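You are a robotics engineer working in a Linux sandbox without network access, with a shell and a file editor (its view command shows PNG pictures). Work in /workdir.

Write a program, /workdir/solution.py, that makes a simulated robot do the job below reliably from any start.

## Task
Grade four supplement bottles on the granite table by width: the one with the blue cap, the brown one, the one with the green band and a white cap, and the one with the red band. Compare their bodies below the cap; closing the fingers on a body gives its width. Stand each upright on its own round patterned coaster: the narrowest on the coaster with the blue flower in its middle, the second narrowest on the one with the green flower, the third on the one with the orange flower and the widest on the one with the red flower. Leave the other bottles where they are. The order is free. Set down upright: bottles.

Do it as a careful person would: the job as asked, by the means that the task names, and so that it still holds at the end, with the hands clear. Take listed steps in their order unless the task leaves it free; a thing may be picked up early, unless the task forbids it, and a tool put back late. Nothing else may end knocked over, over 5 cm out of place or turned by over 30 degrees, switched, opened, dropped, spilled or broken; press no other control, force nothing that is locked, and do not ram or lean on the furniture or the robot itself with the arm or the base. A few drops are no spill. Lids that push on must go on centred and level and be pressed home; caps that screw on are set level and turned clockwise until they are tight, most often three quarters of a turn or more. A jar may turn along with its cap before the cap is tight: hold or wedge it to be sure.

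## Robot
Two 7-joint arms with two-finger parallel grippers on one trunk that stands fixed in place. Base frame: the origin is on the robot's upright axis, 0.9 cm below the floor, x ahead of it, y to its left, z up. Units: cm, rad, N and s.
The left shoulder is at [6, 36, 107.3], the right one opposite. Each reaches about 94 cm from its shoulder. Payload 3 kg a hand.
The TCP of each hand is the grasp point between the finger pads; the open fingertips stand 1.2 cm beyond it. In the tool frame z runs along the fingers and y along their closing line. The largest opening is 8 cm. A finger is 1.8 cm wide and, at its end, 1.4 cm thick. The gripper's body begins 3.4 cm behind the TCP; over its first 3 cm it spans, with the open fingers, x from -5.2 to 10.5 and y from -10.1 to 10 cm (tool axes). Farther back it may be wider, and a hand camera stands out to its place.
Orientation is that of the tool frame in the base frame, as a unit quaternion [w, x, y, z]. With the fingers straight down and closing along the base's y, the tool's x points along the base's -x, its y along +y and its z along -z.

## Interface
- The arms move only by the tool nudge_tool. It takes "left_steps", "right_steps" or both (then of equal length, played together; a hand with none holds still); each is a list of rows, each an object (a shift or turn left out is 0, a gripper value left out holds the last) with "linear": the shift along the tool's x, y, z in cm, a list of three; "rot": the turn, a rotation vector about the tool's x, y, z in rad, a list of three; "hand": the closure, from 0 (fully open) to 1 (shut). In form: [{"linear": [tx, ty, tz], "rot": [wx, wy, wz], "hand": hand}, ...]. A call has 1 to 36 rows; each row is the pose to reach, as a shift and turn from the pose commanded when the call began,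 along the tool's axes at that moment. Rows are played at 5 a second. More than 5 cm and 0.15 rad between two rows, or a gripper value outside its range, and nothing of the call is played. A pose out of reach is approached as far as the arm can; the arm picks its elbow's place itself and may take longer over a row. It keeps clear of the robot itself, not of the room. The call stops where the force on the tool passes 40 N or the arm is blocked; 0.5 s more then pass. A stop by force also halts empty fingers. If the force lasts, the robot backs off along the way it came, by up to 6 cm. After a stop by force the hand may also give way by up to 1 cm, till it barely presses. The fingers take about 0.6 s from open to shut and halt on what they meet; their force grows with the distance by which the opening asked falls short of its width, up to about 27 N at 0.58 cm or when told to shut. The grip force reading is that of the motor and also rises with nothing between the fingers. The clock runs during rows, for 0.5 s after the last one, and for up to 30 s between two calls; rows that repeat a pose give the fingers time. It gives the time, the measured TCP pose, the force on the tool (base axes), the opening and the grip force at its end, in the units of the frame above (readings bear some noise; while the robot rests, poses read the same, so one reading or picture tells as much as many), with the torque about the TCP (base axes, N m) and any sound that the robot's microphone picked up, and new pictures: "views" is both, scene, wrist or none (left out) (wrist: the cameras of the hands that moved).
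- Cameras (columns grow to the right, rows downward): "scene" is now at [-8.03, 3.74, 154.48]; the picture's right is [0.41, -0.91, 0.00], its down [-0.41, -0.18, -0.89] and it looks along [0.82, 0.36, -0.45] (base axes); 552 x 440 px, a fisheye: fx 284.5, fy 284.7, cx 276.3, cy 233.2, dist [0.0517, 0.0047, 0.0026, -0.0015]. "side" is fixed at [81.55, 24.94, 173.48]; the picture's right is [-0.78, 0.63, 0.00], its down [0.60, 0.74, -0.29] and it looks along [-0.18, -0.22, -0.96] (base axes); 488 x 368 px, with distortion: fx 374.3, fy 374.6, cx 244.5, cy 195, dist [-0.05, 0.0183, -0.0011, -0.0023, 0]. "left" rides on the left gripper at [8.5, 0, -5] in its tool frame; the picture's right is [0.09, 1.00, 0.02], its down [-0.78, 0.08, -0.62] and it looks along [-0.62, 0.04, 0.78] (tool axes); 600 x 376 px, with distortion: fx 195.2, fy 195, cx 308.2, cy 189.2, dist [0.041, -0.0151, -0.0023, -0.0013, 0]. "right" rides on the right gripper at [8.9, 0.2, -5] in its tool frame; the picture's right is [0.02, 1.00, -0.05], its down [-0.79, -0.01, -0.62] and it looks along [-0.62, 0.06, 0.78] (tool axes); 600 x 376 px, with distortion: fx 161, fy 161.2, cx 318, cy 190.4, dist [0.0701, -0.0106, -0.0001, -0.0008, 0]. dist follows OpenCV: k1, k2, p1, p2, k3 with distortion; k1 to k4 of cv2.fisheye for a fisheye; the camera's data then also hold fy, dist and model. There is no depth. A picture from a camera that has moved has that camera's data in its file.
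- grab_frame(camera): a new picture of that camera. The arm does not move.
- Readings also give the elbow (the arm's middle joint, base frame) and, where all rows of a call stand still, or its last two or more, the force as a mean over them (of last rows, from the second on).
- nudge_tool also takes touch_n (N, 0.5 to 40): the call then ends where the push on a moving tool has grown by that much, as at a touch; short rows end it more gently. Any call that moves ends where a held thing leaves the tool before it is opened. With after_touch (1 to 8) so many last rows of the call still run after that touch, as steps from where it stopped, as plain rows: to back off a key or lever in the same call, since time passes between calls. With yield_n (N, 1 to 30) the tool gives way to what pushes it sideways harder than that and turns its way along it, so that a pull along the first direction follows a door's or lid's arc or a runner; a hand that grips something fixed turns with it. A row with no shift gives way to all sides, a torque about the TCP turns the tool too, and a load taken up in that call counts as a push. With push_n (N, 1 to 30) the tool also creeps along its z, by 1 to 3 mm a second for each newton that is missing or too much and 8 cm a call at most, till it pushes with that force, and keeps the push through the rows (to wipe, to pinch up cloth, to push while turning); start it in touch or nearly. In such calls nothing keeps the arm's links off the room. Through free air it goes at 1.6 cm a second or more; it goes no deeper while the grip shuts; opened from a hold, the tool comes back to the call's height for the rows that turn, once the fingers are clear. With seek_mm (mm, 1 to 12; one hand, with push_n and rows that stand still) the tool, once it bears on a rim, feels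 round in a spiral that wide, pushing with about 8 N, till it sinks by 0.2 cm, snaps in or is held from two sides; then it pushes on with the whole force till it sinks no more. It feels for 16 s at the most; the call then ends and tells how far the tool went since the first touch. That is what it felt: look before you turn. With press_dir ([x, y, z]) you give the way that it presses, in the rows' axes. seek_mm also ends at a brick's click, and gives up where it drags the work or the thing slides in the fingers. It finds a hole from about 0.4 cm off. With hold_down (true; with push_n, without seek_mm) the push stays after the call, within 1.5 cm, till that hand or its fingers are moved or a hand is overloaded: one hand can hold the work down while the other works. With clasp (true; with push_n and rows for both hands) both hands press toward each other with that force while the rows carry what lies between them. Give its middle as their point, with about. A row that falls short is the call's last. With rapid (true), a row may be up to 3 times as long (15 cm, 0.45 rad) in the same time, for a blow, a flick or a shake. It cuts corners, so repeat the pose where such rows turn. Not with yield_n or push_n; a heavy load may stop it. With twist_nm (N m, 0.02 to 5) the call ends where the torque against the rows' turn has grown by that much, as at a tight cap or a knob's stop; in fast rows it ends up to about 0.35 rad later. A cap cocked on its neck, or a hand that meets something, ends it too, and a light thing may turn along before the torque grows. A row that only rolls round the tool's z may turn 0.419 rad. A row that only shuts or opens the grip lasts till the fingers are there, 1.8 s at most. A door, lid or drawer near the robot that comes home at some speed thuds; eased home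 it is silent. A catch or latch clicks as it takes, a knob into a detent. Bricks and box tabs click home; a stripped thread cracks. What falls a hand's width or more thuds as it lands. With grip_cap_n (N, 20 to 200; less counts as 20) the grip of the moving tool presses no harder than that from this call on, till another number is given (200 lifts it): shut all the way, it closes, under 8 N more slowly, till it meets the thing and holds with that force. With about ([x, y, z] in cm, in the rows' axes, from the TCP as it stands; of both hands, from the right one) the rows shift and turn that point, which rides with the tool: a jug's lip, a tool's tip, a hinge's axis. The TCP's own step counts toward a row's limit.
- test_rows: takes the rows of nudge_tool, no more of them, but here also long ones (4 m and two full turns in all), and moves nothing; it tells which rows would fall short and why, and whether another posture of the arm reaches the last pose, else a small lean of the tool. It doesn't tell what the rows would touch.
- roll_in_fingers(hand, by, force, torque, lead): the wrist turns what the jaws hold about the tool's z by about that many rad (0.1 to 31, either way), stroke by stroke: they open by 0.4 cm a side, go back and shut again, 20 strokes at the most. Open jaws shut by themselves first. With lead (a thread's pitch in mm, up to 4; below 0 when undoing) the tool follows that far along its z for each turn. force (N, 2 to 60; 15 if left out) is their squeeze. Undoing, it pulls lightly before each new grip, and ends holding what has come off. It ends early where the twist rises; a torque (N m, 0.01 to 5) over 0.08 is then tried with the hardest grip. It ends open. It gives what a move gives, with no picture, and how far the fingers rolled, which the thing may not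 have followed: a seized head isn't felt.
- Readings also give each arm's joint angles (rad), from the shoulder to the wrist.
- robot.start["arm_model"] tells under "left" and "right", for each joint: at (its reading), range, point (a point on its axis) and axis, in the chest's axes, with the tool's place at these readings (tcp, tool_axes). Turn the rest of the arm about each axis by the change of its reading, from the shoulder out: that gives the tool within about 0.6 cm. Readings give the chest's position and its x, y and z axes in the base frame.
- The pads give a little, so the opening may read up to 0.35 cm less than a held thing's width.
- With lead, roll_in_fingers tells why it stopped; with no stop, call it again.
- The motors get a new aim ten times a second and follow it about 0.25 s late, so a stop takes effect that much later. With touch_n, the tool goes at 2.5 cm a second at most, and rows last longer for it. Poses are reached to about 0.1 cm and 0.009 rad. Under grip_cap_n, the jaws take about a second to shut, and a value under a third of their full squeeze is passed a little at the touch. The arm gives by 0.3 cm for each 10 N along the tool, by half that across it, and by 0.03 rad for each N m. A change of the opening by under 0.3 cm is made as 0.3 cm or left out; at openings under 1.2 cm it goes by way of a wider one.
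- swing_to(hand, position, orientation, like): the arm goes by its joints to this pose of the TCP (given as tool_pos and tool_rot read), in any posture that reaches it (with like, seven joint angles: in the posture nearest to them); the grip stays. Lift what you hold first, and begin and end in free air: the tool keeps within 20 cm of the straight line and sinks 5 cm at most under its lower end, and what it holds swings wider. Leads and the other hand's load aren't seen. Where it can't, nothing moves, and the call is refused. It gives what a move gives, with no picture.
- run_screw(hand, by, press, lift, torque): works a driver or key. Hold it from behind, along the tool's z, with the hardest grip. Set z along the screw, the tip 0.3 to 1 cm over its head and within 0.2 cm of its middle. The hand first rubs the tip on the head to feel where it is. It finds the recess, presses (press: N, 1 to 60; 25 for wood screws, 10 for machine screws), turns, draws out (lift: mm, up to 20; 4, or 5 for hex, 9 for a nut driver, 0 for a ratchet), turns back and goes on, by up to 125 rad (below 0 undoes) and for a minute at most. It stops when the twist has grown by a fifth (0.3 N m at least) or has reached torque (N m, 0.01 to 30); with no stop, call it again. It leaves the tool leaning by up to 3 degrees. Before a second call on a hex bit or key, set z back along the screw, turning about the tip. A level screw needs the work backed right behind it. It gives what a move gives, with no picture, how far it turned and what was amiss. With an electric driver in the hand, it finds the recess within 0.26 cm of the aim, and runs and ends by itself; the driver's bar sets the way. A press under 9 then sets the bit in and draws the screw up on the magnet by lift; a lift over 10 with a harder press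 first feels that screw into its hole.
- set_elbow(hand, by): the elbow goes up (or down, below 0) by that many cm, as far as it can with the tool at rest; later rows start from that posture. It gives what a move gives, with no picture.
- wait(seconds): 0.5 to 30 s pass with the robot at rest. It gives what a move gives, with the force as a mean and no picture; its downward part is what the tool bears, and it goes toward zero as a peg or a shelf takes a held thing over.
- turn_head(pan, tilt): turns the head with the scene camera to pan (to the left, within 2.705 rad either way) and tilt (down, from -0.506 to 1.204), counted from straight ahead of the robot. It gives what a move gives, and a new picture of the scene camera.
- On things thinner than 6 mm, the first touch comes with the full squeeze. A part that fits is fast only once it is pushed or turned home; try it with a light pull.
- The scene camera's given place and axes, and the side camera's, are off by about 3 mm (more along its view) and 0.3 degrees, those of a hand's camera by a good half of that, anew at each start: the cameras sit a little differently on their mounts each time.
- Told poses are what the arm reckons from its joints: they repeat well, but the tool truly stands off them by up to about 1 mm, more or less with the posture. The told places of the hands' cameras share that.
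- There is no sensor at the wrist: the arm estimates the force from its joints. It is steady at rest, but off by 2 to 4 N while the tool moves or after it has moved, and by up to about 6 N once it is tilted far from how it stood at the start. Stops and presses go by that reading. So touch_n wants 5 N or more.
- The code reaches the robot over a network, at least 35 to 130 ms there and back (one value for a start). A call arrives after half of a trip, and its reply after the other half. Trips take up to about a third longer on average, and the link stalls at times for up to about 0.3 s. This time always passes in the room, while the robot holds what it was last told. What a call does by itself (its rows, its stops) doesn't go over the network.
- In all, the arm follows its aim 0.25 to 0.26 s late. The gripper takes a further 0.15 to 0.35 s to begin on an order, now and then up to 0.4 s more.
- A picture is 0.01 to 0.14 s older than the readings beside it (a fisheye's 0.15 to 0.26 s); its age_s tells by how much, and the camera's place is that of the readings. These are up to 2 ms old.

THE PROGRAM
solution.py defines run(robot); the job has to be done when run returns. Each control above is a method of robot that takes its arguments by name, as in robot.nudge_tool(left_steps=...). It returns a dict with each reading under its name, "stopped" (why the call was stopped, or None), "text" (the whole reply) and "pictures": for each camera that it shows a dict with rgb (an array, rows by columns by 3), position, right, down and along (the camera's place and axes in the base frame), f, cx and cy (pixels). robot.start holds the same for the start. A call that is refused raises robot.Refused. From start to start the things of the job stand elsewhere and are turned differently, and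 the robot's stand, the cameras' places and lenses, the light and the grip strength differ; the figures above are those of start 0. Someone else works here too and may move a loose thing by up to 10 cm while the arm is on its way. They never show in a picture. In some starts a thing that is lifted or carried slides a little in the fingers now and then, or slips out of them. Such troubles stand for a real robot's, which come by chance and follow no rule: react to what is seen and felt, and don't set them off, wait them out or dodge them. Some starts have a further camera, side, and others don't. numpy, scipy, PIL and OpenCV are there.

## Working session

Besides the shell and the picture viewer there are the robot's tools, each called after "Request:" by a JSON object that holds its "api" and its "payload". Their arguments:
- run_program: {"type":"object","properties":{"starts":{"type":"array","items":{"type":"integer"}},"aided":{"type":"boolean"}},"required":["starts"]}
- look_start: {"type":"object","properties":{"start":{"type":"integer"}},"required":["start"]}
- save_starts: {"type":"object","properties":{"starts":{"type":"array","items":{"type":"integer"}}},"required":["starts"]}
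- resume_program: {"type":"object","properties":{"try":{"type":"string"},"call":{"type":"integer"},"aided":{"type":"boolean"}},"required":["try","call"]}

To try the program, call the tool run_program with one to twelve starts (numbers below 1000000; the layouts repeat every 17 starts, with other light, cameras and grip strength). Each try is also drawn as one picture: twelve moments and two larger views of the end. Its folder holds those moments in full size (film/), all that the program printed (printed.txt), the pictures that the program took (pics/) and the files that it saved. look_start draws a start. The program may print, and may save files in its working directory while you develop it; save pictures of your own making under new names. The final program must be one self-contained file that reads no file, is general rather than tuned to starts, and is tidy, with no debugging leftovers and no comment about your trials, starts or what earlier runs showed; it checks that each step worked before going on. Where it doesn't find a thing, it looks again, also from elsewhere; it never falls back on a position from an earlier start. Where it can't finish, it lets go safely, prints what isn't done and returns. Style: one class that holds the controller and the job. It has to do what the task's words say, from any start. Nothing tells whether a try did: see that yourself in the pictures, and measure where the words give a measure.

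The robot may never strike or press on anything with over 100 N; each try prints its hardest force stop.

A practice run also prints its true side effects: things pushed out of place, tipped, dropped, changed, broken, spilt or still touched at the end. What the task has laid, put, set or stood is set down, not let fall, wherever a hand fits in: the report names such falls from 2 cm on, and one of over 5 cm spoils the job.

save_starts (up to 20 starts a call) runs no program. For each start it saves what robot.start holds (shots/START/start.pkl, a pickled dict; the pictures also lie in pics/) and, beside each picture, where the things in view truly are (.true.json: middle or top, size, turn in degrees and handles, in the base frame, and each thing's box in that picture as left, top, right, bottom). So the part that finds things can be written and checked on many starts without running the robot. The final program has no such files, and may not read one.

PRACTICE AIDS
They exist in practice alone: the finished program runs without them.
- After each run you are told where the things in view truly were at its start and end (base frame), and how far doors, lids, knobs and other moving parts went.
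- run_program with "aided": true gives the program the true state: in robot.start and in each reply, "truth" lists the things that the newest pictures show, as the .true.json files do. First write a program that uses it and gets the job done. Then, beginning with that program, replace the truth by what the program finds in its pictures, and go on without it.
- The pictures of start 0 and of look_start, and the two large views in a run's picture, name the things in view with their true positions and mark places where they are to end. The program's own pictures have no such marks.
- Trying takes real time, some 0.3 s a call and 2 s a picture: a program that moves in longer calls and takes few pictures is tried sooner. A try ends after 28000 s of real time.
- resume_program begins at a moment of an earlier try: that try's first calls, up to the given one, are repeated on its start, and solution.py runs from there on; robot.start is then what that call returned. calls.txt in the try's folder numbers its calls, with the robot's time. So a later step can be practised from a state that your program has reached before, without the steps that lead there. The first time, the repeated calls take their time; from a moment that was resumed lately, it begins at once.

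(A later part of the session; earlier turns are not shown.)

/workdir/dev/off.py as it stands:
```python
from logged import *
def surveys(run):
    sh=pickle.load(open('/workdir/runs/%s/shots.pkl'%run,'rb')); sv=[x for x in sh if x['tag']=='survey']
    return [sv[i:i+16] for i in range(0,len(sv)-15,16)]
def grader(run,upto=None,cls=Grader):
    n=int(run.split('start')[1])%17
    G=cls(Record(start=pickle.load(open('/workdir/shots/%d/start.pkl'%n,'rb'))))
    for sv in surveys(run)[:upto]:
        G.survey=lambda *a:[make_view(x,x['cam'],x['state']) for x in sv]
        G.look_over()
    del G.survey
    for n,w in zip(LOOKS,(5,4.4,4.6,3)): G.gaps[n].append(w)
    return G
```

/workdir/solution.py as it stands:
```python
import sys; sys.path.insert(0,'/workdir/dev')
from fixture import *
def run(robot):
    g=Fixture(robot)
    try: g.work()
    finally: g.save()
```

```bash
cd /workdir && sed -n 740,1100p dev/main.py
```

```text
        if glimpsed or any(np.linalg.norm(place - doubted) < .4 for doubted in self.doubted):
            return True
        self.doubted.append(place)
        return False

    def sees_bottle(self, hand, bottle):
        found = fit_pose(bottle, [self.corrected(self.snap(hand))])
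        return self.believes(bottle.top, found.trust > .4 and np.linalg.norm(found.top - bottle.top) < .7)

    def sees_coaster(self, hand, middle, load):
        """Whether the coaster is still under the load, as far as the load lets the camera tell."""
        view, (x, y, z) = self.corrected(self.snap(hand)), middle
        found = find_wreaths([view], z, (x - 7.5, x + 7.5, y - 7.5, y + 7.5), 1)
        hidden = sample(without(view, [load]), middle + WREATH_RADIUS * heading(YAWS))[1].mean() < .4
        return self.believes(middle, np.linalg.norm(found[0] - middle) < 1 if found else hidden)

    # ------------------------------------------------------------ planning

    def read_map(self, field, points, cell):
        index = (points - [*GRID[0, 0], self.table])[..., :field.ndim] / cell
        return ndimage.map_coordinates(field, np.moveaxis(index, -1, 0), order=0, mode="nearest")

    def room_at(self, points, bottles):
        room = self.read_map(self.clutter, points, 2 * CELL)
        return np.min([room] + [bottle_distance(bottle, points) for bottle in bottles], 0)

    def postures(self, hand, pos, rot):
        """A batch of poses with their joint angles and, for those within reach, points all over hand and wrist."""
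        arm = inverse(self.arms[hand], pos, rot)
        body = np.concatenate([pos[:, None] + self.hand_points @ rot.transpose(0, 2, 1), arm.links], 1)
        body = np.float32(body[arm.ok])
        radii = np.r_[np.zeros(len(self.hand_points)), np.full(arm.links.shape[1], LINK_RADIUS)]
        room = (np.minimum(self.room_at(body, []), body[..., 2] - self.table + .5) - radii).min(1)
        return Record(pos=pos, rot=rot, q=arm.q, ok=arm.ok, body=body, radii=radii, room=room, bottle_room={})

    def clearance(self, poses, bottles):
        """The room around hand and wrist in each of these postures; below 0 where out of reach."""
        for bottle in bottles:
            if tuple(bottle.top) not in poses.bottle_room:
                poses.bottle_room[tuple(bottle.top)] = (bottle_distance(bottle, poses.body) - poses.radii).min(1)
        room = np.full(len(poses.ok), -1.0)
        room[poses.ok] = np.min([poses.room] + [poses.bottle_room[tuple(bottle.top)] for bottle in bottles], 0)
        return room

    def grasps(self, hand, bottle):
        """Postures that reach over the cap to the body, for each tilt and each side."""
        tilt, yaw = (a.ravel() for a in np.meshgrid(TILTS, YAWS, indexing="ij"))
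        rot = lean(bottle.axis) @ tool_axes(yaw, tilt)
        behind = GRASP_DEPTH - bottle.cap * abs(np.sin(tilt))
        depth = np.minimum((behind + .8) / np.cos(tilt).clip(.1), 4)
        beyond = np.maximum(depth * np.cos(tilt) - behind, .4)
        return self.postures(hand, bottle.top - np.outer(depth, bottle.axis) - beyond[:, None] * rot[..., 2], rot)

    def effort(self, grasps, bottles):
        """The cost of each grasp, by tilt and side: for little room, an awkward posture, and one that has failed."""
        room, q = self.clearance(grasps, bottles), grasps.q
        cost = (3 * np.maximum(0, 1 - room / 2.5) ** 2 + 8 * np.maximum(0, 1 - room) + .3 * np.exp(-room / 4)
                + 3 * np.maximum(0, .9 - q[:, 3]) + 2 * np.maximum(0, .3 - q[:, 5])
                + .3 * q[:, 4] ** 2 + .03 * abs(q[:, 6] + 2.8)
                + sum(.3 * np.exp(-((q - failed) ** 2).sum(1) / .4 ** 2) for failed in self.failed))
        return np.where(room > .3, cost, np.inf).reshape(len(TILTS), -1) + (.5 * abs(TILTS) + .1 * (TILTS < 0))[:, None]

    def best_step(self, bottle, to, others, grasps):
        """The cheapest way to grip the bottle and to let go of it as to (which may be the bottle itself)."""
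        best = Record(cost=np.inf, hand="")
        if to is not bottle and self.room_at(bottle_points(to), others).min() < .5:
            return best
        way = np.linspace(bottle.top, to.top, 12) - SHOULDER_DEPTH * UP
        detour = sum(np.maximum(0, 1 - bottle_distance(other, way) / 8).mean() for other in others)
        for hand in HANDS:
            take, put = grasps(hand, bottle), grasps(hand, to)
            roll = abs(take.q[:, 6].reshape(len(TILTS), -1, 1) - put.q[:, 6].reshape(len(TILTS), 1, -1))
            cost = self.effort(take, others)[:, :, None] + self.effort(put, others)[:, None] + .1 * roll + 2 * detour
            if cost.min() < best.cost:
                tilt, a, b = np.unravel_index(cost.argmin(), cost.shape)
                a, b = tilt * len(YAWS) + a, tilt * len(YAWS) + b
                best = Record(cost=cost.min(), hand=hand, bottle=bottle, to=to, joints=[take.q[a], put.q[b]],
                              take=(take.pos[a], take.rot[a]), put=(put.pos[b], put.rot[b]))
        return best

    def free_spots(self):
        """A few places on bare granite, in reach of both arms, where a bottle can wait."""
        points = np.dstack([GRID, np.full(GRID.shape[:2], self.table)])
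        room = np.min([self.room_at(points + UP, self.bottles.values()), self.top_depth - 2, self.granite_depth + 2], 0)
        far = np.max([np.linalg.norm(GRID - arm.points[0, :2], axis=-1) for arm in self.arms.values()], 0)
        score = (np.minimum(room, 8) - .4 * np.maximum(0, far - 78)) * (room > 4.5)
        return [points[cell] for cell in peaks(score, 9 / CELL, 2) if score[cell] > 0]

    def sites(self, bottle, spots, goal):
        """The bottle where it is, on each free spot, and last at its goal. A fallen one may also be laid nearer."""
        laid = [changed(bottle, top=spot + [-bottle.height / 2, 0, bottle.radius], axis=heading(np.pi))
                for spot in spots if bottle.axis[2] < .5]
        stood = [changed(bottle, top=foot + bottle.height * UP, axis=UP) for foot in spots + [goal] if foot is not None]
        return [bottle] + laid + stood

    def next_step(self, unsure, goals):
        """The first step of the cheapest plan that gauges the unsure bottles or else takes bottles to their goals.

        The search runs over layouts, which give for each bottle the number of its site.
        """
        spots, cache = self.free_spots(), {}
        sites = {name: self.sites(bottle, spots, goals.get(name)) for name, bottle in self.bottles.items()}
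        home = {name: len(sites[name]) - 1 for name in goals}

        def grasps(hand, bottle):
            if (hand, id(bottle)) not in cache:
                cache[hand, id(bottle)] = self.grasps(hand, bottle)
            return cache[hand, id(bottle)]

        def step_to(layout, name, site):
            others = [sites[other][k] for other, k in layout.items() if other != name]
            return self.best_step(sites[name][layout[name]], sites[name][site], others, grasps)

        order = itertools.count()
        queue, visited = [(0, next(order), dict.fromkeys(sites, 0), None)], []
        while queue and queue[0][0] < np.inf:
            cost, _, layout, first = heapq.heappop(queue)
            if layout is None or not unsure and home.items() <= layout.items():
                return first
            if layout in visited:
                continue
            visited.append(layout)
            if unsure:
                steps = sorted((step_to(layout, name, layout[name]) for name in unsure), key=lambda s: (s.hand, s.cost))
                heapq.heappush(queue, (cost + sum(s.cost for s in steps) / 2, next(order), None, first or steps[0]))
            for name, now in layout.items():
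                for site in range(1, len(sites[name])):
                    if now not in (site, home.get(name)):
                        step, after = step_to(layout, name, site), {**layout, name: site}
                        heapq.heappush(queue, (cost + step.cost + 3, next(order), after, first or step))
        return None

    def route(self, step):
        """The poses that carry the bottle low and clear to over its place, and its height on the way; or None."""
        (start, rot), end = step.take, step.put[0]
        others = [bottle for bottle in self.bottles.values() if bottle is not step.bottle]
        shares = np.linspace(0, 1, 25)
        line, rots = forward(self.arms[step.hand], np.linspace(*step.joints, len(shares)))[2:]
        if step.bottle.axis[2] == 1:
            rots = np.array([lean(turned @ rot[2]).T @ turned for turned in rots])
        load = (bottle_points(step.bottle) - start) @ rot @ rots.transpose(0, 2, 1)
        line[:, 2] = self.table - load[..., 2].min(1)
        across = unit(np.cross(UP, end - start) + [1e-6, 0, 0])
        paths = np.array([line + np.outer(np.interp(shares, [0, .25, .75, 1], [0, *bends, 0]), across)
                          for bends in itertools.product(range(-16, 17, 4), repeat=2)])
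        length = np.linalg.norm(np.diff(paths, axis=1), axis=2).sum(1)
        brink = np.maximum(0, 5 - self.read_map(self.top_depth, paths, CELL)).mean(1)
        best, least = None, np.inf
        for height in CARRY_HEIGHTS:
            if least < 6 * height:
                break
            lifted = paths + height * UP
            poses = self.postures(step.hand, np.concatenate(lifted), np.tile(rots, (len(paths), 1, 1)))
            room = np.minimum(self.clearance(poses, others).reshape(len(paths), -1),
                              self.room_at(lifted[:, :, None] + load, others).min(2))
            cost = (6 * height + length - length.min() + 30 * brink + np.where(room.min(1) > .3, 0, np.inf)
                    + 25 * np.maximum(0, 2.2 - room.min(1)) ** 2 + 10 * np.maximum(0, 3 - room).mean(1))
            if cost.min() < least:
                best, least = Record(poses=list(zip(lifted[cost.argmin()], rots))[::6], height=height), cost.min()
        return best

    # ------------------------------------------------------------ handling

    def approach(self, step):
        """Lower the open hand around the bottle, seeing on the way that it is still there."""
        hand, (pos, rot) = step.hand, step.take
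        self.park(HANDS[hand == "left"])
        self.rise(hand)
        if not self.swing(hand, *self.above(hand, pos, rot)):
            self.park(hand)
            if not self.swing(hand, *self.above(hand, pos, rot)):
                return False
        hover = max(self.table + 15 - pos[2], 8)
        return (self.move({hand: (pos + hover * UP, rot)}) and self.sees_bottle(hand, step.bottle)
                and self.feel_down(hand, pos + 5.5 * UP, rot, .5) and self.sees_bottle(hand, step.bottle)
                and self.feel_down(hand, pos, rot, .5))

    def feel_down(self, hand, pos, rot, pace):
        """Go down to this pose and tell whether the way was free. A touch that is not met again was a false one."""
        touched = np.inf
        while not self.move({hand: (pos, rot)}, pace, touch_n=TOUCH_FORCE):
            level = self.pose(hand)[0][2]
            if touched - level < .3:
                return False
            touched = level
        return True

    def set_down(self, hand, drop):
        """Lower what the hand holds till it bears, which should be after about this drop."""
        pos, rot = self.pose(hand)
        if drop < 5 or self.feel_down(hand, pos - (drop - 3) * UP, rot, .5):
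            if self.feel_down(hand, pos - (drop + .4) * UP, rot, .15) and not self.state["stopped"]:
                self.feel_down(hand, pos - (drop + 2) * UP, rot, .15)

    def carry(self, step, route):
        """Carry the gripped bottle and set it down; tell whether that was at its place."""
        hand, foot = step.hand, np.r_[step.to.top[:2], bottle_points(step.to)[:, 2].min()]
        body, sag = self.grip(hand, 1), 0

        def follow(poses):
            nonlocal sag
            for pos, rot in poses:
                arrived = self.move({hand: (pos + sag * UP, rot)}, 1.5)
                if arrived and not sag and step.bottle.cap < self.gap(hand) < body - .3:
                    sag = 2  # it has slid and hangs lower, by its cap
                    arrived = self.move({hand: (pos + sag * UP, rot)}, 1.5)
                if not arrived or self.gap(hand) < step.bottle.cap:
                    return False
            return True

        there = follow(route.poses)
        load = changed(step.to, top=step.to.top + route.poses[-1][0] - step.put[0])
        if there and foot[2] > self.table + .5 and not self.sees_coaster(hand, foot, load):
            there = False
            follow(route.poses[-2::-1])
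        if self.grip(hand, 1) > step.bottle.cap:
            self.set_down(hand, route.height + sag - (foot[2] - self.table if there else 0))
        return there and self.gap(hand) > step.bottle.cap

    def perform(self, step):
        """Grip the bottle, gauge it, move it if it is to be moved, and let go; tell whether all went as planned."""
        hand, bottle = step.hand, step.bottle
        route = None if step.to is bottle else self.route(step)
        if not ((route or step.to is bottle) and self.approach(step)):
            return False
        gap = self.grip(hand, 1, GAUGE_FORCE)
        done = 2 * bottle.cap + .1 < gap < 2 * bottle.radius + .6 and (route is None or self.carry(step, route))
        self.grip(hand, 0)
        pos, rot = self.pose(hand)
        self.move({hand: (pos + 9 * UP, rot)}, 1.5)
        if not (done and self.sees_bottle(hand, step.to)):
            return False
        self.bottles[bottle.name] = step.to
        self.gaps[bottle.name].append(gap)
        return True

    # ------------------------------------------------------------ the job

    def width(self, name):
        return np.median(self.gaps[name])

    def unsure(self):
        """The bottles that have not been gauged, or too seldom to tell them from one of nearly their width."""
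        return [name for name in LOOKS if not self.gaps[name]] or [
            name for name in LOOKS if len(self.gaps[name]) < 3
            and any(abs(self.width(name) - self.width(other)) < .08 for other in LOOKS if other != name)]

    def goals(self):
        """The coaster of each bottle that does not stand on its own yet."""
        goals = {name: self.coasters[flower] for name, flower in zip(sorted(LOOKS, key=self.width), FLOWERS)}
        return {name: middle for name, middle in goals.items()
                if np.linalg.norm(self.bottles[name].top - self.bottles[name].height * UP - middle) > 1.3}

    def finished(self):
        return not (self.unsure() or self.goals())

    def plan(self):
        """The next step. If there seems to be none, see from elsewhere whether the way is really barred."""
        unsure = self.unsure()
        for k in range(len(ROUNDS)):
            if k:
                self.look_over(ROUNDS[k:])
            step = self.next_step(unsure, {} if unsure else self.goals())
            if step:
                return step
        raise RuntimeError("no hand can get at the bottles that are left")

    def grade(self):
        """Work step by step. The job counts as done only when a fresh look finds nothing left to do."""
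        self.look_over()
        for _ in range(40):
            step = self.plan()
            worked = self.perform(step)
            if not worked:
                self.failed += step.joints
            if not worked or self.finished():
                self.look_over()
            if self.finished():
                return
        raise RuntimeError("too many steps went wrong")

    def let_go(self):
        """Set down whatever is held, and take both hands clear."""
        for hand in HANDS:
            if 1 < self.gap(hand) < 7:
                self.set_down(hand, self.pose(hand)[0][2] - self.table - 4)
            self.grip(hand, 0)
            self.rise(hand)

    def work(self):
        try:
            self.grade()
        except (RuntimeError, ValueError, cv2.error, self.robot.Refused) as trouble:
            left = LOOKS if self.unsure() else self.goals() or LOOKS
            print(f"Not done: {trouble}. Bottles not seen on their coasters: {', '.join(left)}.")
            self.let_go()
        else:
            for name, flower in zip(sorted(LOOKS, key=self.width), FLOWERS):
                print(f"The {name} bottle, {self.width(name):.2f} cm in the fingers, stands on the {flower} flower.")


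def run(robot):
    Grader(robot).work()
```

```bash
cd /workdir && cp dev/main.py solution.py && awk 'length>120' solution.py | wc -l && python -c "import ast,sys;ast.parse(open('solution.py').read())" && free -m && nproc && ls dev dev/G | head -120 && cat dev/t16.py dev/t13.py dev/ed.py
```

```text
0
               total        used        free      shared  buff/cache   available
Mem:            3984         359        3305          13         550        3624
Swap:              0           0           0
2
dev:
G
G110.pkl
__pycache__
aided.py
base.py
cache
cl.py
ctl.py
data.py
ed.py
fixture.py
lg.sh
logged.py
main.py
main_v1.py
mem.py
mkG.py
mkG2.py
mkpc.py
mont.py
o0.txt
o1.txt
off.py
p.prof
pc
per.py
per2.py
per3.py
per4.py
plantest.py
resume.py
stub_logged.py
sv.py
t1.py
t10.py
t11.py
t12.py
t13.py
t14.py
t15.py
t16.py
t2.py
t3.py
t4.py
t5.py
t6.py
t7.py
t8.py
t9.py
v1.py
v2.py
v3.py
v4.py
v5.py
vis0.py
vis1.py
vis2.py
vis3.py

dev/G:
0.pkl
1.pkl
10.pkl
11.pkl
12.pkl
13.pkl
14.pkl
15.pkl
16.pkl
19.pkl
2.pkl
21.pkl
3.pkl
4.pkl
5.pkl
6.pkl
7.pkl
8.pkl
9.pkl
n102.pkl
n103.pkl
n104.pkl
n105.pkl
n106.pkl
n107.pkl
n108.pkl
n109.pkl
n11.pkl
n110.pkl
n111.pkl
n112.pkl
n114.pkl
n115.pkl
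n116.pkl
n118.pkl
n119.pkl
n122.pkl
n125.pkl
n128.pkl
n132.pkl
n15.pkl
from off import *
rng=np.random.default_rng(int(sys.argv[1])); N=int(sys.argv[2])
for n in [102,103,104,105,106,107,108,109,110,111,112,11,114,115,116,15,118][int(sys.argv[1])%2::2]:
  for k in range(N):
    G=pickle.load(open('G/n%d.pkl'%n,'rb')); name='green-band'; b=G.bottles[name]
    oth=[x for m,x in G.bottles.items() if m!=name]
    while k:
        L=changed(b,top=b.top+heading(np.array(rng.uniform(0,6.28)))*rng.uniform(5,11))
        if G.room_at(bottle_points(L),oth).min()>.3 and G.read_map(G.top_depth,L.top[None],CELL)[0]>3 and min(np.linalg.norm(L.top[:2]-c[:2]) for c in G.coasters.values())>7: G.bottles[name]=L; break
    tr=[]; p=G.bottles[name].top[:2].round()
    for _ in range(9):
        if not G.goals(): break
        st=G.next_step([],G.goals())
        if not st: tr.append('NOPLAN'); break
        r=G.route(st); G.bottles[st.bottle.name]=st.to
        tr.append(st.bottle.name[:2]+st.hand[0].upper()+('c%.1f'%st.cost if st.cost>2 else '')+('NOROUTE' if not r else 'h%g'%r.height if r.height>4 else ''))
    print(n,k,p,*tr,flush=True)
from off import *
ims=[]
for n in sys.argv[1:]:
    G=pickle.load(open('G/%s.pkl'%n,'rb')); G.failed=[]
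    while G.goals():
        st=G.next_step([],G.goals()); r=G.route(st)
        print(n,st.bottle.name,st.hand,'c%.1f'%st.cost,r.height,st.joints[0],st.joints[1])
        if r.height>4 or st.cost>2:
            h=(G.clutter==0).sum(2)*.5
            im=cv2.applyColorMap(np.uint8(np.clip(h*14,0,255)),cv2.COLORMAP_JET)[...,::-1].copy(); im[(h==0)]=60; im[(h==0)&(G.top_depth[::2,::2]>0)]=130
            im=cv2.resize(im,None,fx=3,fy=3,interpolation=cv2.INTER_NEAREST)
            px=lambda p:(int((p[1]-AREA[2])*6),int((p[0]-AREA[0])*6))
            for t in G.truth:
                if 'placemat' in t['name'] or 'napkin' in t['name'] or t['name'] in NAMES: continue
                cv2.circle(im,px(t['centre']),int((4.6 if 'coaster' in t['name'] else 2.4)*6),(0,0,0),1)
            for b in G.bottles.values(): cv2.circle(im,px(b.top),int(b.radius*6),(255,255,255),1)
            for p,R in r.poses:
                cv2.line(im,px(p+R@[0,10,-4]),px(p+R@[0,-10,-4]),(255,0,255),1); cv2.line(im,px(p),px(p+R@[11,0,-4]),(255,255,0),1)
            ims.append(im[::-1,::-1])
        G.bottles[st.bottle.name]=st.to
if len(ims)%2: ims.append(ims[0]*0)
if ims: cv2.imwrite('/tmp/a.png',np.vstack([np.hstack(ims[i:i+2]) for i in range(0,len(ims),2)])[...,::-1])
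class Ed:
    def __init__(s,f='/workdir/dev/main.py'): s.f=f; s.s=open(f).read()
    def __call__(s,a,b):
        assert s.s.count(a)==1,(s.s.count(a),a)
        s.s=s.s.replace(a,b)
    def between(s,a,b,new):
        i=s.s.index(a); j=s.s.index(b,i); s.s=s.s[:i]+new+s.s[j:]
    def save(s): open(s.f,'w').write(s.s)
```

Request:
{"api": "run_program", "payload": {"starts": [200,201,202,203,204,205]}}

```text
start 200: the program ran to its end; ended at 286 s after 182 calls; force stops 0; side effects: none; picture: runs/013_start200/film.png
truly, at the start (base frame, cm): biotin bottle middle [62.8, 15.2, 80.9], turned 178.0 degrees; tile coaster middle [65.4, 28.7, 77.7], turned -84.0 degrees; fish oil bottle middle [75.3, 15.6, 81.7], turned 177.0 degrees; tile coaster middle [79.1, 29.7, 77.7], turned 152.0 degrees; magnesium bottle middle [63.6, 3.1, 81.6], turned 166.0 degrees; tile coaster middle [76.1, -11.5, 77.7], turned -161.0 degrees; zinc bottle middle [81.7, 3.5, 82.9], turned 118.0 degrees; tile coaster middle [89.2, -10.5, 77.7], turned 70.0 degrees
truly, at the end (base frame, cm): biotin bottle middle [65.4, 28.7, 82.0], turned 178.0 degrees; tile coaster middle [65.4, 28.7, 77.7], turned -84.0 degrees; fish oil bottle middle [79.2, 29.6, 82.8], turned -173.0 degrees; tile coaster middle [79.1, 29.7, 77.7], turned 152.0 degrees; magnesium bottle middle [76.1, -11.6, 82.7], turned 146.0 degrees; tile coaster middle [76.1, -11.5, 77.7], turned -161.0 degrees; zinc bottle middle [88.6, -10.5, 83.6], turned 107.0 degrees; tile coaster middle [89.2, -10.4, 77.7], turned 70.0 degrees; laminated placemat middle [72.4, 47.7, 77.1], turned -87.0 degrees; paper napkin middle [74.9, 47.2, 77.3], its own corners [[79.8, 58.2, 77.3], [63.9, 52.1, 77.3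], [70.0, 36.2, 77.3], [85.9, 42.4, 77.3]], 100% lying open; calcium bottle middle [92.9, 31.6, 83.2], turned -172.0 degrees; lozenge box middle [89.5, 19.1, 79.2], turned -157.0 degrees; laminated placemat middle [92.2, -11.5, 77.1], turned -10.0 degrees; toy duck middle [92.7, 43.2, 80.1], turned -161.0 degrees; vitamin c bottle middle [98.9, 22.5, 83.2], turned -153.0 degrees
The red-band bottle, 3.01 cm in the fingers, stands on the blue flower.
The brown bottle, 4.41 cm in the fingers, stands on the green flower.
The green-band bottle, 4.57 cm in the fingers, stands on the orange flower.
The blue-cap bottle, 4.96 cm in the fingers, stands on the red flower.

start 201: the program ran to its end; ended at 286 s after 181 calls; force stops 0; side effects: none; picture: runs/013_start201/film.png
truly, at the start (base frame, cm): biotin bottle middle [60.9, 5.0, 80.8], turned -167.0 degrees; tile coaster middle [67.7, 30.5, 77.5], turned -137.0 degrees; fish oil bottle middle [64.9, 17.4, 81.5], turned 177.0 degrees; tile coaster middle [78.8, 31.3, 77.5], turned 156.0 degrees; magnesium bottle middle [75.6, 13.5, 81.5], turned 172.0 degrees; tile coaster middle [73.4, -13.3, 77.5], turned -41.0 degrees; zinc bottle middle [76.5, -1.0, 82.7], turned 71.0 degrees; tile coaster middle [84.5, -9.5, 77.5], turned -137.0 degrees; laminated placemat middle [89.4, -10.6, 77.0], turned 7.0 degrees; laminated placemat middle [75.9, 48.7, 77.0], turned -92.0 degrees; paper napkin middle [78.3, 48.0, 77.2], its own corners [[84.2, 58.5, 77.2], [67.8, 53.9, 77.2], [72.4, 37.5, 77.2], [88.8, 42.1, 77.2]], 100% lying open
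truly, at the end (base frame, cm): biotin bottle middle [67.8, 30.6, 81.8], turned -137.0 degrees; tile coaster middle [67.7, 30.5, 77.5], turned -137.0 degrees; fish oil bottle middle [78.9, 31.5, 82.6], turned -173.0 degrees; tile coaster middle [78.8, 31.3, 77.5], turned 156.0 degrees; magnesium bottle middle [73.5, -13.4, 82.5], turned 152.0 degrees; tile coaster middle [73.4, -13.4, 77.5], turned -41.0 degrees; zinc bottle middle [84.4, -9.7, 83.4], turned 61.0 degrees; tile coaster middle [84.5, -9.5, 77.5], turned -137.0 degrees; laminated placemat middle [75.9, 48.7, 77.0], turned -92.0 degrees; paper napkin middle [78.3, 48.0, 77.2], its own corners [[84.2, 58.5, 77.2], [67.8, 53.9, 77.2], [72.4, 37.5, 77.2], [88.8, 42.1, 77.2]], 100% lying open; lozenge box middle [89.8, 18.7, 79.1], turned -166.0 degrees; laminated placemat middle [89.4, -10.6, 77.0], turned 7.0 degrees; calcium bottle middle [97.5, 32.9, 83.0], turned -167.0 degrees; vitamin c bottle middle [98.2, 20.1, 83.0], turned -171.0 degrees
The red-band bottle, 2.98 cm in the fingers, stands on the blue flower.
The brown bottle, 4.36 cm in the fingers, stands on the green flower.
The green-band bottle, 4.54 cm in the fingers, stands on the orange flower.
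The blue-cap bottle, 4.95 cm in the fingers, stands on the red flower.

start 202: the program ran to its end; ended at 290 s after 183 calls; force stops 0; side effects: none; picture: runs/013_start202/film.png
truly, at the start (base frame, cm): biotin bottle middle [61.6, 14.2, 79.5], turned 155.0 degrees; tile coaster middle [66.3, 28.8, 76.2], turned 127.0 degrees; fish oil bottle middle [59.9, 0.8, 80.3], turned 176.0 degrees; tile coaster middle [78.5, 26.2, 76.2], turned -156.0 degrees; magnesium bottle middle [75.0, 13.0, 80.2], turned -171.0 degrees; tile coaster middle [73.1, -14.6, 76.2], turned -101.0 degrees; zinc bottle middle [76.1, -3.9, 81.5], turned 140.0 degrees; tile coaster middle [83.6, -14.2, 76.2], turned 5.0 degrees; laminated placemat middle [88.5, -14.1, 75.7], turned -6.0 degrees
truly, at the end (base frame, cm): biotin bottle middle [66.2, 28.9, 80.6], turned 166.0 degrees; tile coaster middle [66.3, 28.8, 76.2], turned 127.0 degrees; fish oil bottle middle [78.7, 26.2, 81.3], turned -164.0 degrees; tile coaster middle [78.6, 26.2, 76.2], turned -156.0 degrees; magnesium bottle middle [73.1, -14.6, 81.3], turned 179.0 degrees; tile coaster middle [73.1, -14.7, 76.2], turned -101.0 degrees; zinc bottle middle [83.5, -14.2, 82.2], turned 130.0 degrees; tile coaster middle [83.6, -14.1, 76.2], turned 5.0 degrees; laminated placemat middle [75.4, 45.2, 75.7], turned -93.0 degrees; paper napkin middle [77.8, 44.5, 75.9], its own corners [[83.9, 54.9, 75.9], [67.4, 50.5, 75.9], [71.8, 34.1, 75.9], [88.2, 38.4, 75.9]], 100% lying open; lozenge box middle [89.1, 14.0, 80.2], turned -157.0 degrees; laminated placemat middle [88.5, -14.1, 75.7], turned -6.0 degrees; calcium bottle middle [96.5, 31.7, 81.7], turned 149.0 degrees; vitamin c bottle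 middle [98.3, 19.2, 81.7], turned -143.0 degrees
The red-band bottle, 3.01 cm in the fingers, stands on the blue flower.
The brown bottle, 4.41 cm in the fingers, stands on the green flower.
The green-band bottle, 4.56 cm in the fingers, stands on the orange flower.
The blue-cap bottle, 4.98 cm in the fingers, stands on the red flower.

start 203: the program ran to its end; ended at 298 s after 183 calls; force stops 0; side effects: none; picture: runs/013_start203/film.png
truly, at the start (base frame, cm): biotin bottle middle [64.3, 7.5, 79.7], turned 38.0 degrees; tile coaster middle [67.2, 29.3, 76.4], turned 165.0 degrees; fish oil bottle middle [60.4, 2.0, 80.5], turned 40.0 degrees; tile coaster middle [82.5, 28.2, 76.4], turned -175.0 degrees; magnesium bottle middle [82.2, 9.2, 80.4], turned -179.0 degrees; tile coaster middle [71.9, -15.5, 76.4], turned -24.0 degrees; zinc bottle middle [70.8, -6.9, 81.7], turned 126.0 degrees; tile coaster middle [85.8, -14.2, 76.4], turned 33.0 degrees; laminated placemat middle [88.4, -14.4, 75.9], turned -2.0 degrees; laminated placemat middle [77.0, 45.8, 75.9], turned -92.0 degrees; paper napkin middle [79.4, 45.2, 76.1], its own corners [[85.2, 55.7, 76.1], [68.9, 50.9, 76.1], [73.7, 34.6, 76.1], [90.0, 39.4, 76.1]], 100% lying open; lozenge box middle [90.0, 22.1, 78.0], turned 146.0 degrees
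truly, at the end (base frame, cm): biotin bottle middle [67.4, 29.4, 80.8], turned 58.0 degrees; tile coaster middle [67.2, 29.3, 76.4], turned 165.0 degrees; fish oil bottle middle [82.7, 28.3, 81.6], turned 70.0 degrees; tile coaster middle [82.5, 28.2, 76.4], turned -175.0 degrees; magnesium bottle middle [72.1, -15.6, 81.5], turned 162.0 degrees; tile coaster middle [71.9, -15.6, 76.4], turned -24.0 degrees; zinc bottle middle [85.8, -14.3, 82.4], turned 116.0 degrees; tile coaster middle [85.8, -14.2, 76.4], turned 33.0 degrees; laminated placemat middle [77.0, 45.8, 75.9], turned -92.0 degrees; paper napkin middle [79.4, 45.2, 76.1], its own corners [[85.2, 55.7, 76.1], [68.9, 50.9, 76.1], [73.7, 34.6, 76.1], [90.0, 39.4, 76.1]], 100% lying open; lozenge box middle [90.0, 22.1, 78.0], turned 146.0 degrees; laminated placemat middle [88.4, -14.5, 75.9], turned -2.0 degrees; calcium bottle middle [100.0, 27.5, 82.0], turned 169.0 degrees
The red-band bottle, 3.00 cm in the fingers, stands on the blue flower.
The brown bottle, 4.38 cm in the fingers, stands on the green flower.
The green-band bottle, 4.54 cm in the fingers, stands on the orange flower.
The blue-cap bottle, 4.96 cm in the fingers, stands on the red flower.

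start 204: the program ran to its end; ended at 282 s after 183 calls; force stops 0; side effects: none; picture: runs/013_start204/film.png
truly, at the start (base frame, cm): biotin bottle middle [64.2, 1.1, 80.9], turned 158.0 degrees; tile coaster middle [69.0, 27.3, 77.6], turned 112.0 degrees; fish oil bottle middle [62.4, 10.7, 81.6], turned 179.0 degrees; tile coaster middle [80.7, 25.7, 77.6], turned -36.0 degrees; magnesium bottle middle [78.6, 10.2, 81.6], turned -165.0 degrees; tile coaster middle [72.8, -17.4, 77.6], turned -90.0 degrees; zinc bottle middle [79.1, -3.2, 82.9], turned 128.0 degrees; tile coaster middle [83.1, -16.3, 77.6], turned 128.0 degrees; laminated placemat middle [75.4, 43.6, 77.1], turned -91.0 degrees; paper napkin middle [77.8, 42.9, 77.3], its own corners [[83.5, 53.5, 77.3], [67.2, 48.6, 77.3], [72.2, 32.3, 77.3], [88.5, 37.3, 77.3]], 100% lying open; lozenge box middle [90.6, 19.5, 79.2], turned 159.0 degrees; toy duck middle [94.2, 37.8, 80.0], turned -179.0 degrees; vitamin c bottle middle [98.4, 17.2, 83.1], turned -178.0 degrees; calcium bottle middle [98.7, 28.1, 83.1], turned -176.0 degrees
truly, at the end (base frame, cm): biotin bottle middle [69.0, 27.3, 82.0], turned 178.0 degrees; tile coaster middle [69.0, 27.3, 77.6], turned 112.0 degrees; fish oil bottle middle [80.8, 25.9, 82.7], turned -161.0 degrees; tile coaster middle [80.8, 25.7, 77.6], turned -36.0 degrees; magnesium bottle middle [72.3, -17.4, 82.7], turned 178.0 degrees; tile coaster middle [72.8, -17.4, 77.6], turned -90.0 degrees; zinc bottle middle [83.1, -16.5, 83.6], turned 118.0 degrees; tile coaster middle [83.1, -16.2, 77.6], turned 128.0 degrees; laminated placemat middle [75.4, 43.6, 77.1], turned -91.0 degrees; paper napkin middle [77.9, 42.9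, 77.3], its own corners [[83.5, 53.5, 77.3], [67.2, 48.6, 77.3], [72.2, 32.3, 77.3], [88.5, 37.3, 77.3]], 100% lying open; lozenge box middle [90.6, 19.5, 79.2], turned 159.0 degrees; laminated placemat middle [88.4, -17.5, 77.1], turned -7.0 degrees; toy duck middle [94.2, 37.8, 80.0], turned -179.0 degrees; calcium bottle middle [98.7, 28.1, 83.1], turned -176.0 degrees; vitamin c bottle middle [98.4, 17.2, 83.1], turned -178.0 degrees
The red-band bottle, 3.01 cm in the fingers, stands on the blue flower.
The brown bottle, 4.38 cm in the fingers, stands on the green flower.
The green-band bottle, 4.57 cm in the fingers, stands on the orange flower.
The blue-cap bottle, 4.95 cm in the fingers, stands on the red flower.

start 205: the program ran to its end; ended at 282 s after 182 calls; force stops 0; side effects: none; picture: runs/013_start205/film.png
truly, at the start (base frame, cm): biotin bottle middle [62.8, 6.5, 80.4], turned 171.0 degrees; tile coaster middle [66.9, 31.9, 77.1], turned -140.0 degrees; fish oil bottle middle [63.8, 16.0, 81.2], turned 175.0 degrees; tile coaster middle [80.1, 30.9, 77.1], turned 107.0 degrees; magnesium bottle middle [76.2, 14.7, 81.1], turned 166.0 degrees; tile coaster middle [71.9, -12.4, 77.1], turned 163.0 degrees; zinc bottle middle [72.9, 1.1, 82.4], turned 39.0 degrees; tile coaster middle [83.5, -11.1, 77.1], turned 166.0 degrees; laminated placemat middle [75.4, 49.3, 76.6], turned -93.0 degrees; paper napkin middle [77.9, 48.6, 76.8], its own corners [[83.9, 59.0, 76.8], [67.5, 54.7, 76.8], [71.8, 38.2, 76.8], [88.3, 42.6, 76.8]], 100% lying open; lozenge box middle [86.5, 19.3, 79.1], turned 178.0 degrees
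truly, at the end (base frame, cm): biotin bottle middle [66.9, 31.9, 81.5], turned -158.0 degrees; tile coaster middle [66.9, 31.9, 77.1], turned -140.0 degrees; fish oil bottle middle [80.3, 31.1, 82.2], turned -175.0 degrees; tile coaster middle [80.2, 30.9, 77.1], turned 107.0 degrees; magnesium bottle middle [72.0, -12.6, 82.2], turned 146.0 degrees; tile coaster middle [71.9, -12.4, 77.1], turned 163.0 degrees; zinc bottle middle [83.5, -11.1, 83.1], turned 29.0 degrees; tile coaster middle [83.5, -11.1, 77.1], turned 166.0 degrees; lozenge box middle [86.5, 19.3, 79.1], turned 178.0 degrees; laminated placemat middle [86.9, -10.1, 76.6], turned 3.0 degrees; laminated placemat middle [75.4, 49.3, 76.6], turned -93.0 degrees; paper napkin middle [77.9, 48.6, 76.8], its own corners [[83.9, 59.0, 76.8], [67.5, 54.6, 76.8], [71.8, 38.2, 76.8], [88.3, 42.6, 76.8]], 100% lying open; calcium bottle middle [95.2, 33.0, 82.6], turned -173.0 degrees; toy duck middle [94.2, 42.2, 79.6], turned 111.0 degrees
The red-band bottle, 3.04 cm in the fingers, stands on the blue flower.
The brown bottle, 4.43 cm in the fingers, stands on the green flower.
The green-band bottle, 4.60 cm in the fingers, stands on the orange flower.
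The blue-cap bottle, 5.00 cm in the fingers, stands on the red flower.
```

View /workdir/runs/013_start203/film.png

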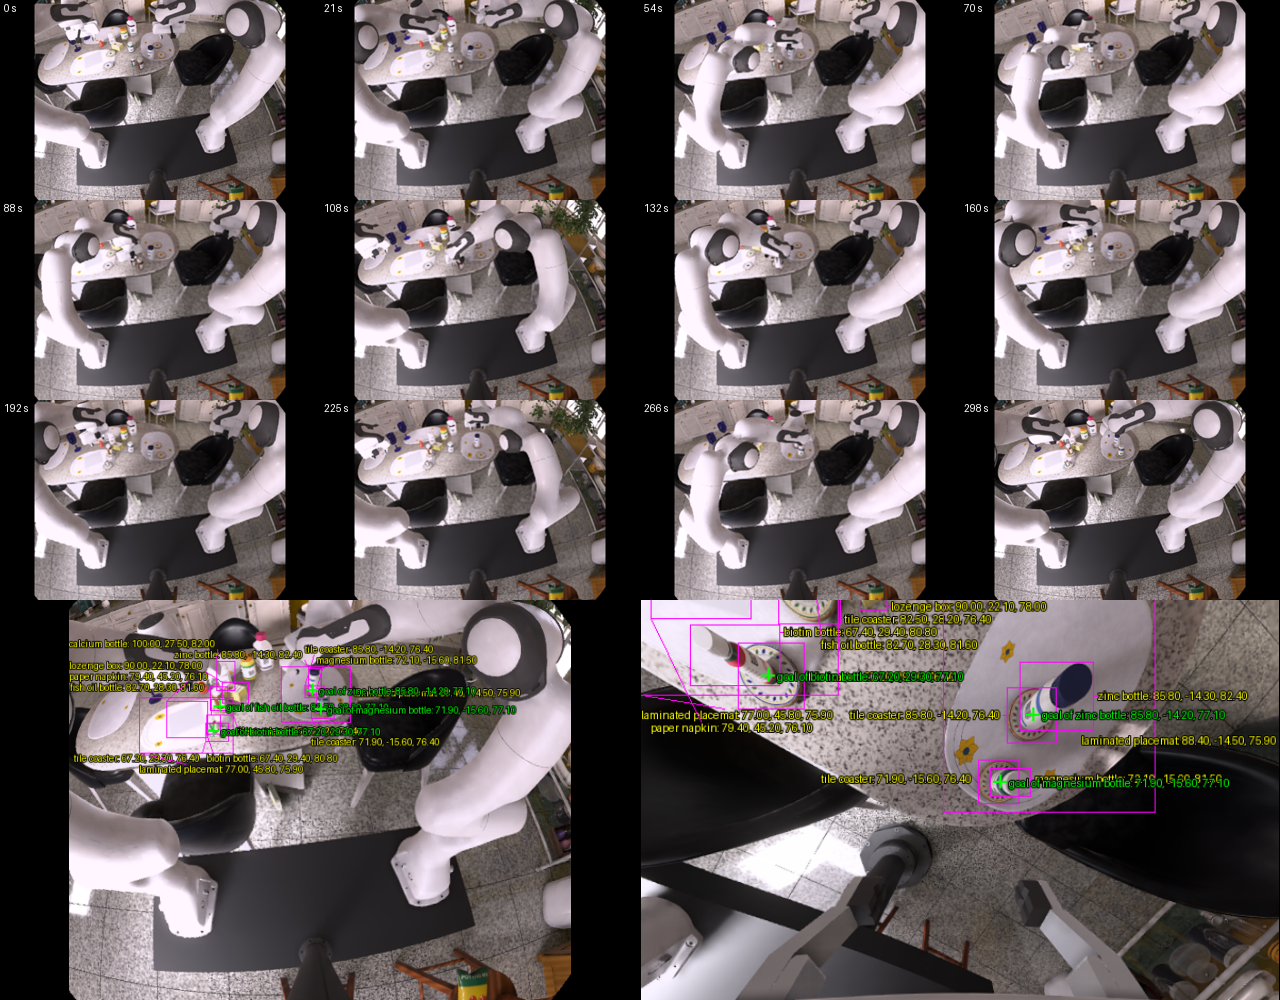

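```bash
cd /workdir/dev && cp main.py main_v2.py && cat off.py && time python t13.py n104 n108 && (time python t16.py 0 4 > /tmp/s0.txt & python t16.py 1 4 > /tmp/s1.txt; wait; cat /tmp/s0.txt /tmp/s1.txt | grep -E "h[0-9]|NO")
```

```text
from logged import *
def surveys(run):
    sh=pickle.load(open('/workdir/runs/%s/shots.pkl'%run,'rb')); sv=[x for x in sh if x['tag']=='survey']
    return [sv[i:i+16] for i in range(0,len(sv)-15,16)]
def grader(run,upto=None,cls=Grader):
    n=int(run.split('start')[1])%17
    G=cls(Record(start=pickle.load(open('/workdir/shots/%d/start.pkl'%n,'rb'))))
    for sv in surveys(run)[:upto]:
        G.survey=lambda *a:[make_view(x,x['cam'],x['state']) for x in sv]
        G.look_over()
    del G.survey
    for n,w in zip(LOOKS,(5,4.4,4.6,3)): G.gaps[n].append(w)
    return G
n104 blue-cap left c0.8 3.7 [ 0.35  0.73  0.    1.71  0.01  0.3  -3.15] [ 0.42  1.17  0.    0.85 -0.04  0.72 -3.05]
n104 green-band left c1.8 11 [ 0.2   0.49  0.    2.06 -0.    0.59 -0.33] [ 0.47  0.92  0.    1.25 -0.    0.97  0.29]
n104 red-band left c0.3 3.7 [ 0.26  0.67  0.    1.78 -0.    0.69 -2.54] [-0.08  0.53  0.    2.01 -0.    0.6  -2.52]
n104 brown left c0.3 3.7 [ 0.4   0.59  0.    1.87 -0.    0.67 -2.74] [-0.09  0.83  0.    1.41 -0.    0.9  -2.7 ]
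n108 blue-cap right c0.7 3.7 [ 0.32  1.08  0.    1.16  0.06  0.3  -3.22] [ 0.17  1.15  0.    1.01 -0.    0.39 -3.14]
n108 green-band right c0.9 11 [ 0.62  1.07  0.    1.03  0.    1.05 -1.83] [ 0.18  0.87  0.    1.35 -0.    0.92 -2.26]
n108 red-band left c0.2 3.7 [ 0.5   0.89  0.    1.4   0.    0.85 -2.99] [ 0.16  0.73  0.    1.65  0.    0.76 -2.99]
n108 brown left c0.7 3.7 [ 0.36  1.05  0.    1.18 -0.01  0.51 -3.12] [ 0.16  0.93  0.    1.38  0.02  0.43 -3.17]
102 3 [83.  1.] brL reL blRh11 grL
104 0 [64. 25.] blL grLh11 reL brL
104 3 [70. 26.] blL grLh5.5 reL brL
106 2 [68. 30.] grLh11 reL brL blL
106 3 [68. 20.] grLh11 reL brL blL
108 0 [69.  9.] blR grRh11 reL brL
112 1 [62. 13.] blR grRh5.5 reL brL
114 3 [62. 20.] blR grRh5.5 reL brL
109 3 [72.  7.] brL blR grRh11 reL
11 3 [79.  2.] blRh11 reL grR brL
115 1 [65. 12.] brL grRh11 reL blR
real	0m22.826s
user	0m21.411s
sys	0m0.463s

real	6m15.417s
user	6m5.730s
sys	0m2.627s
```

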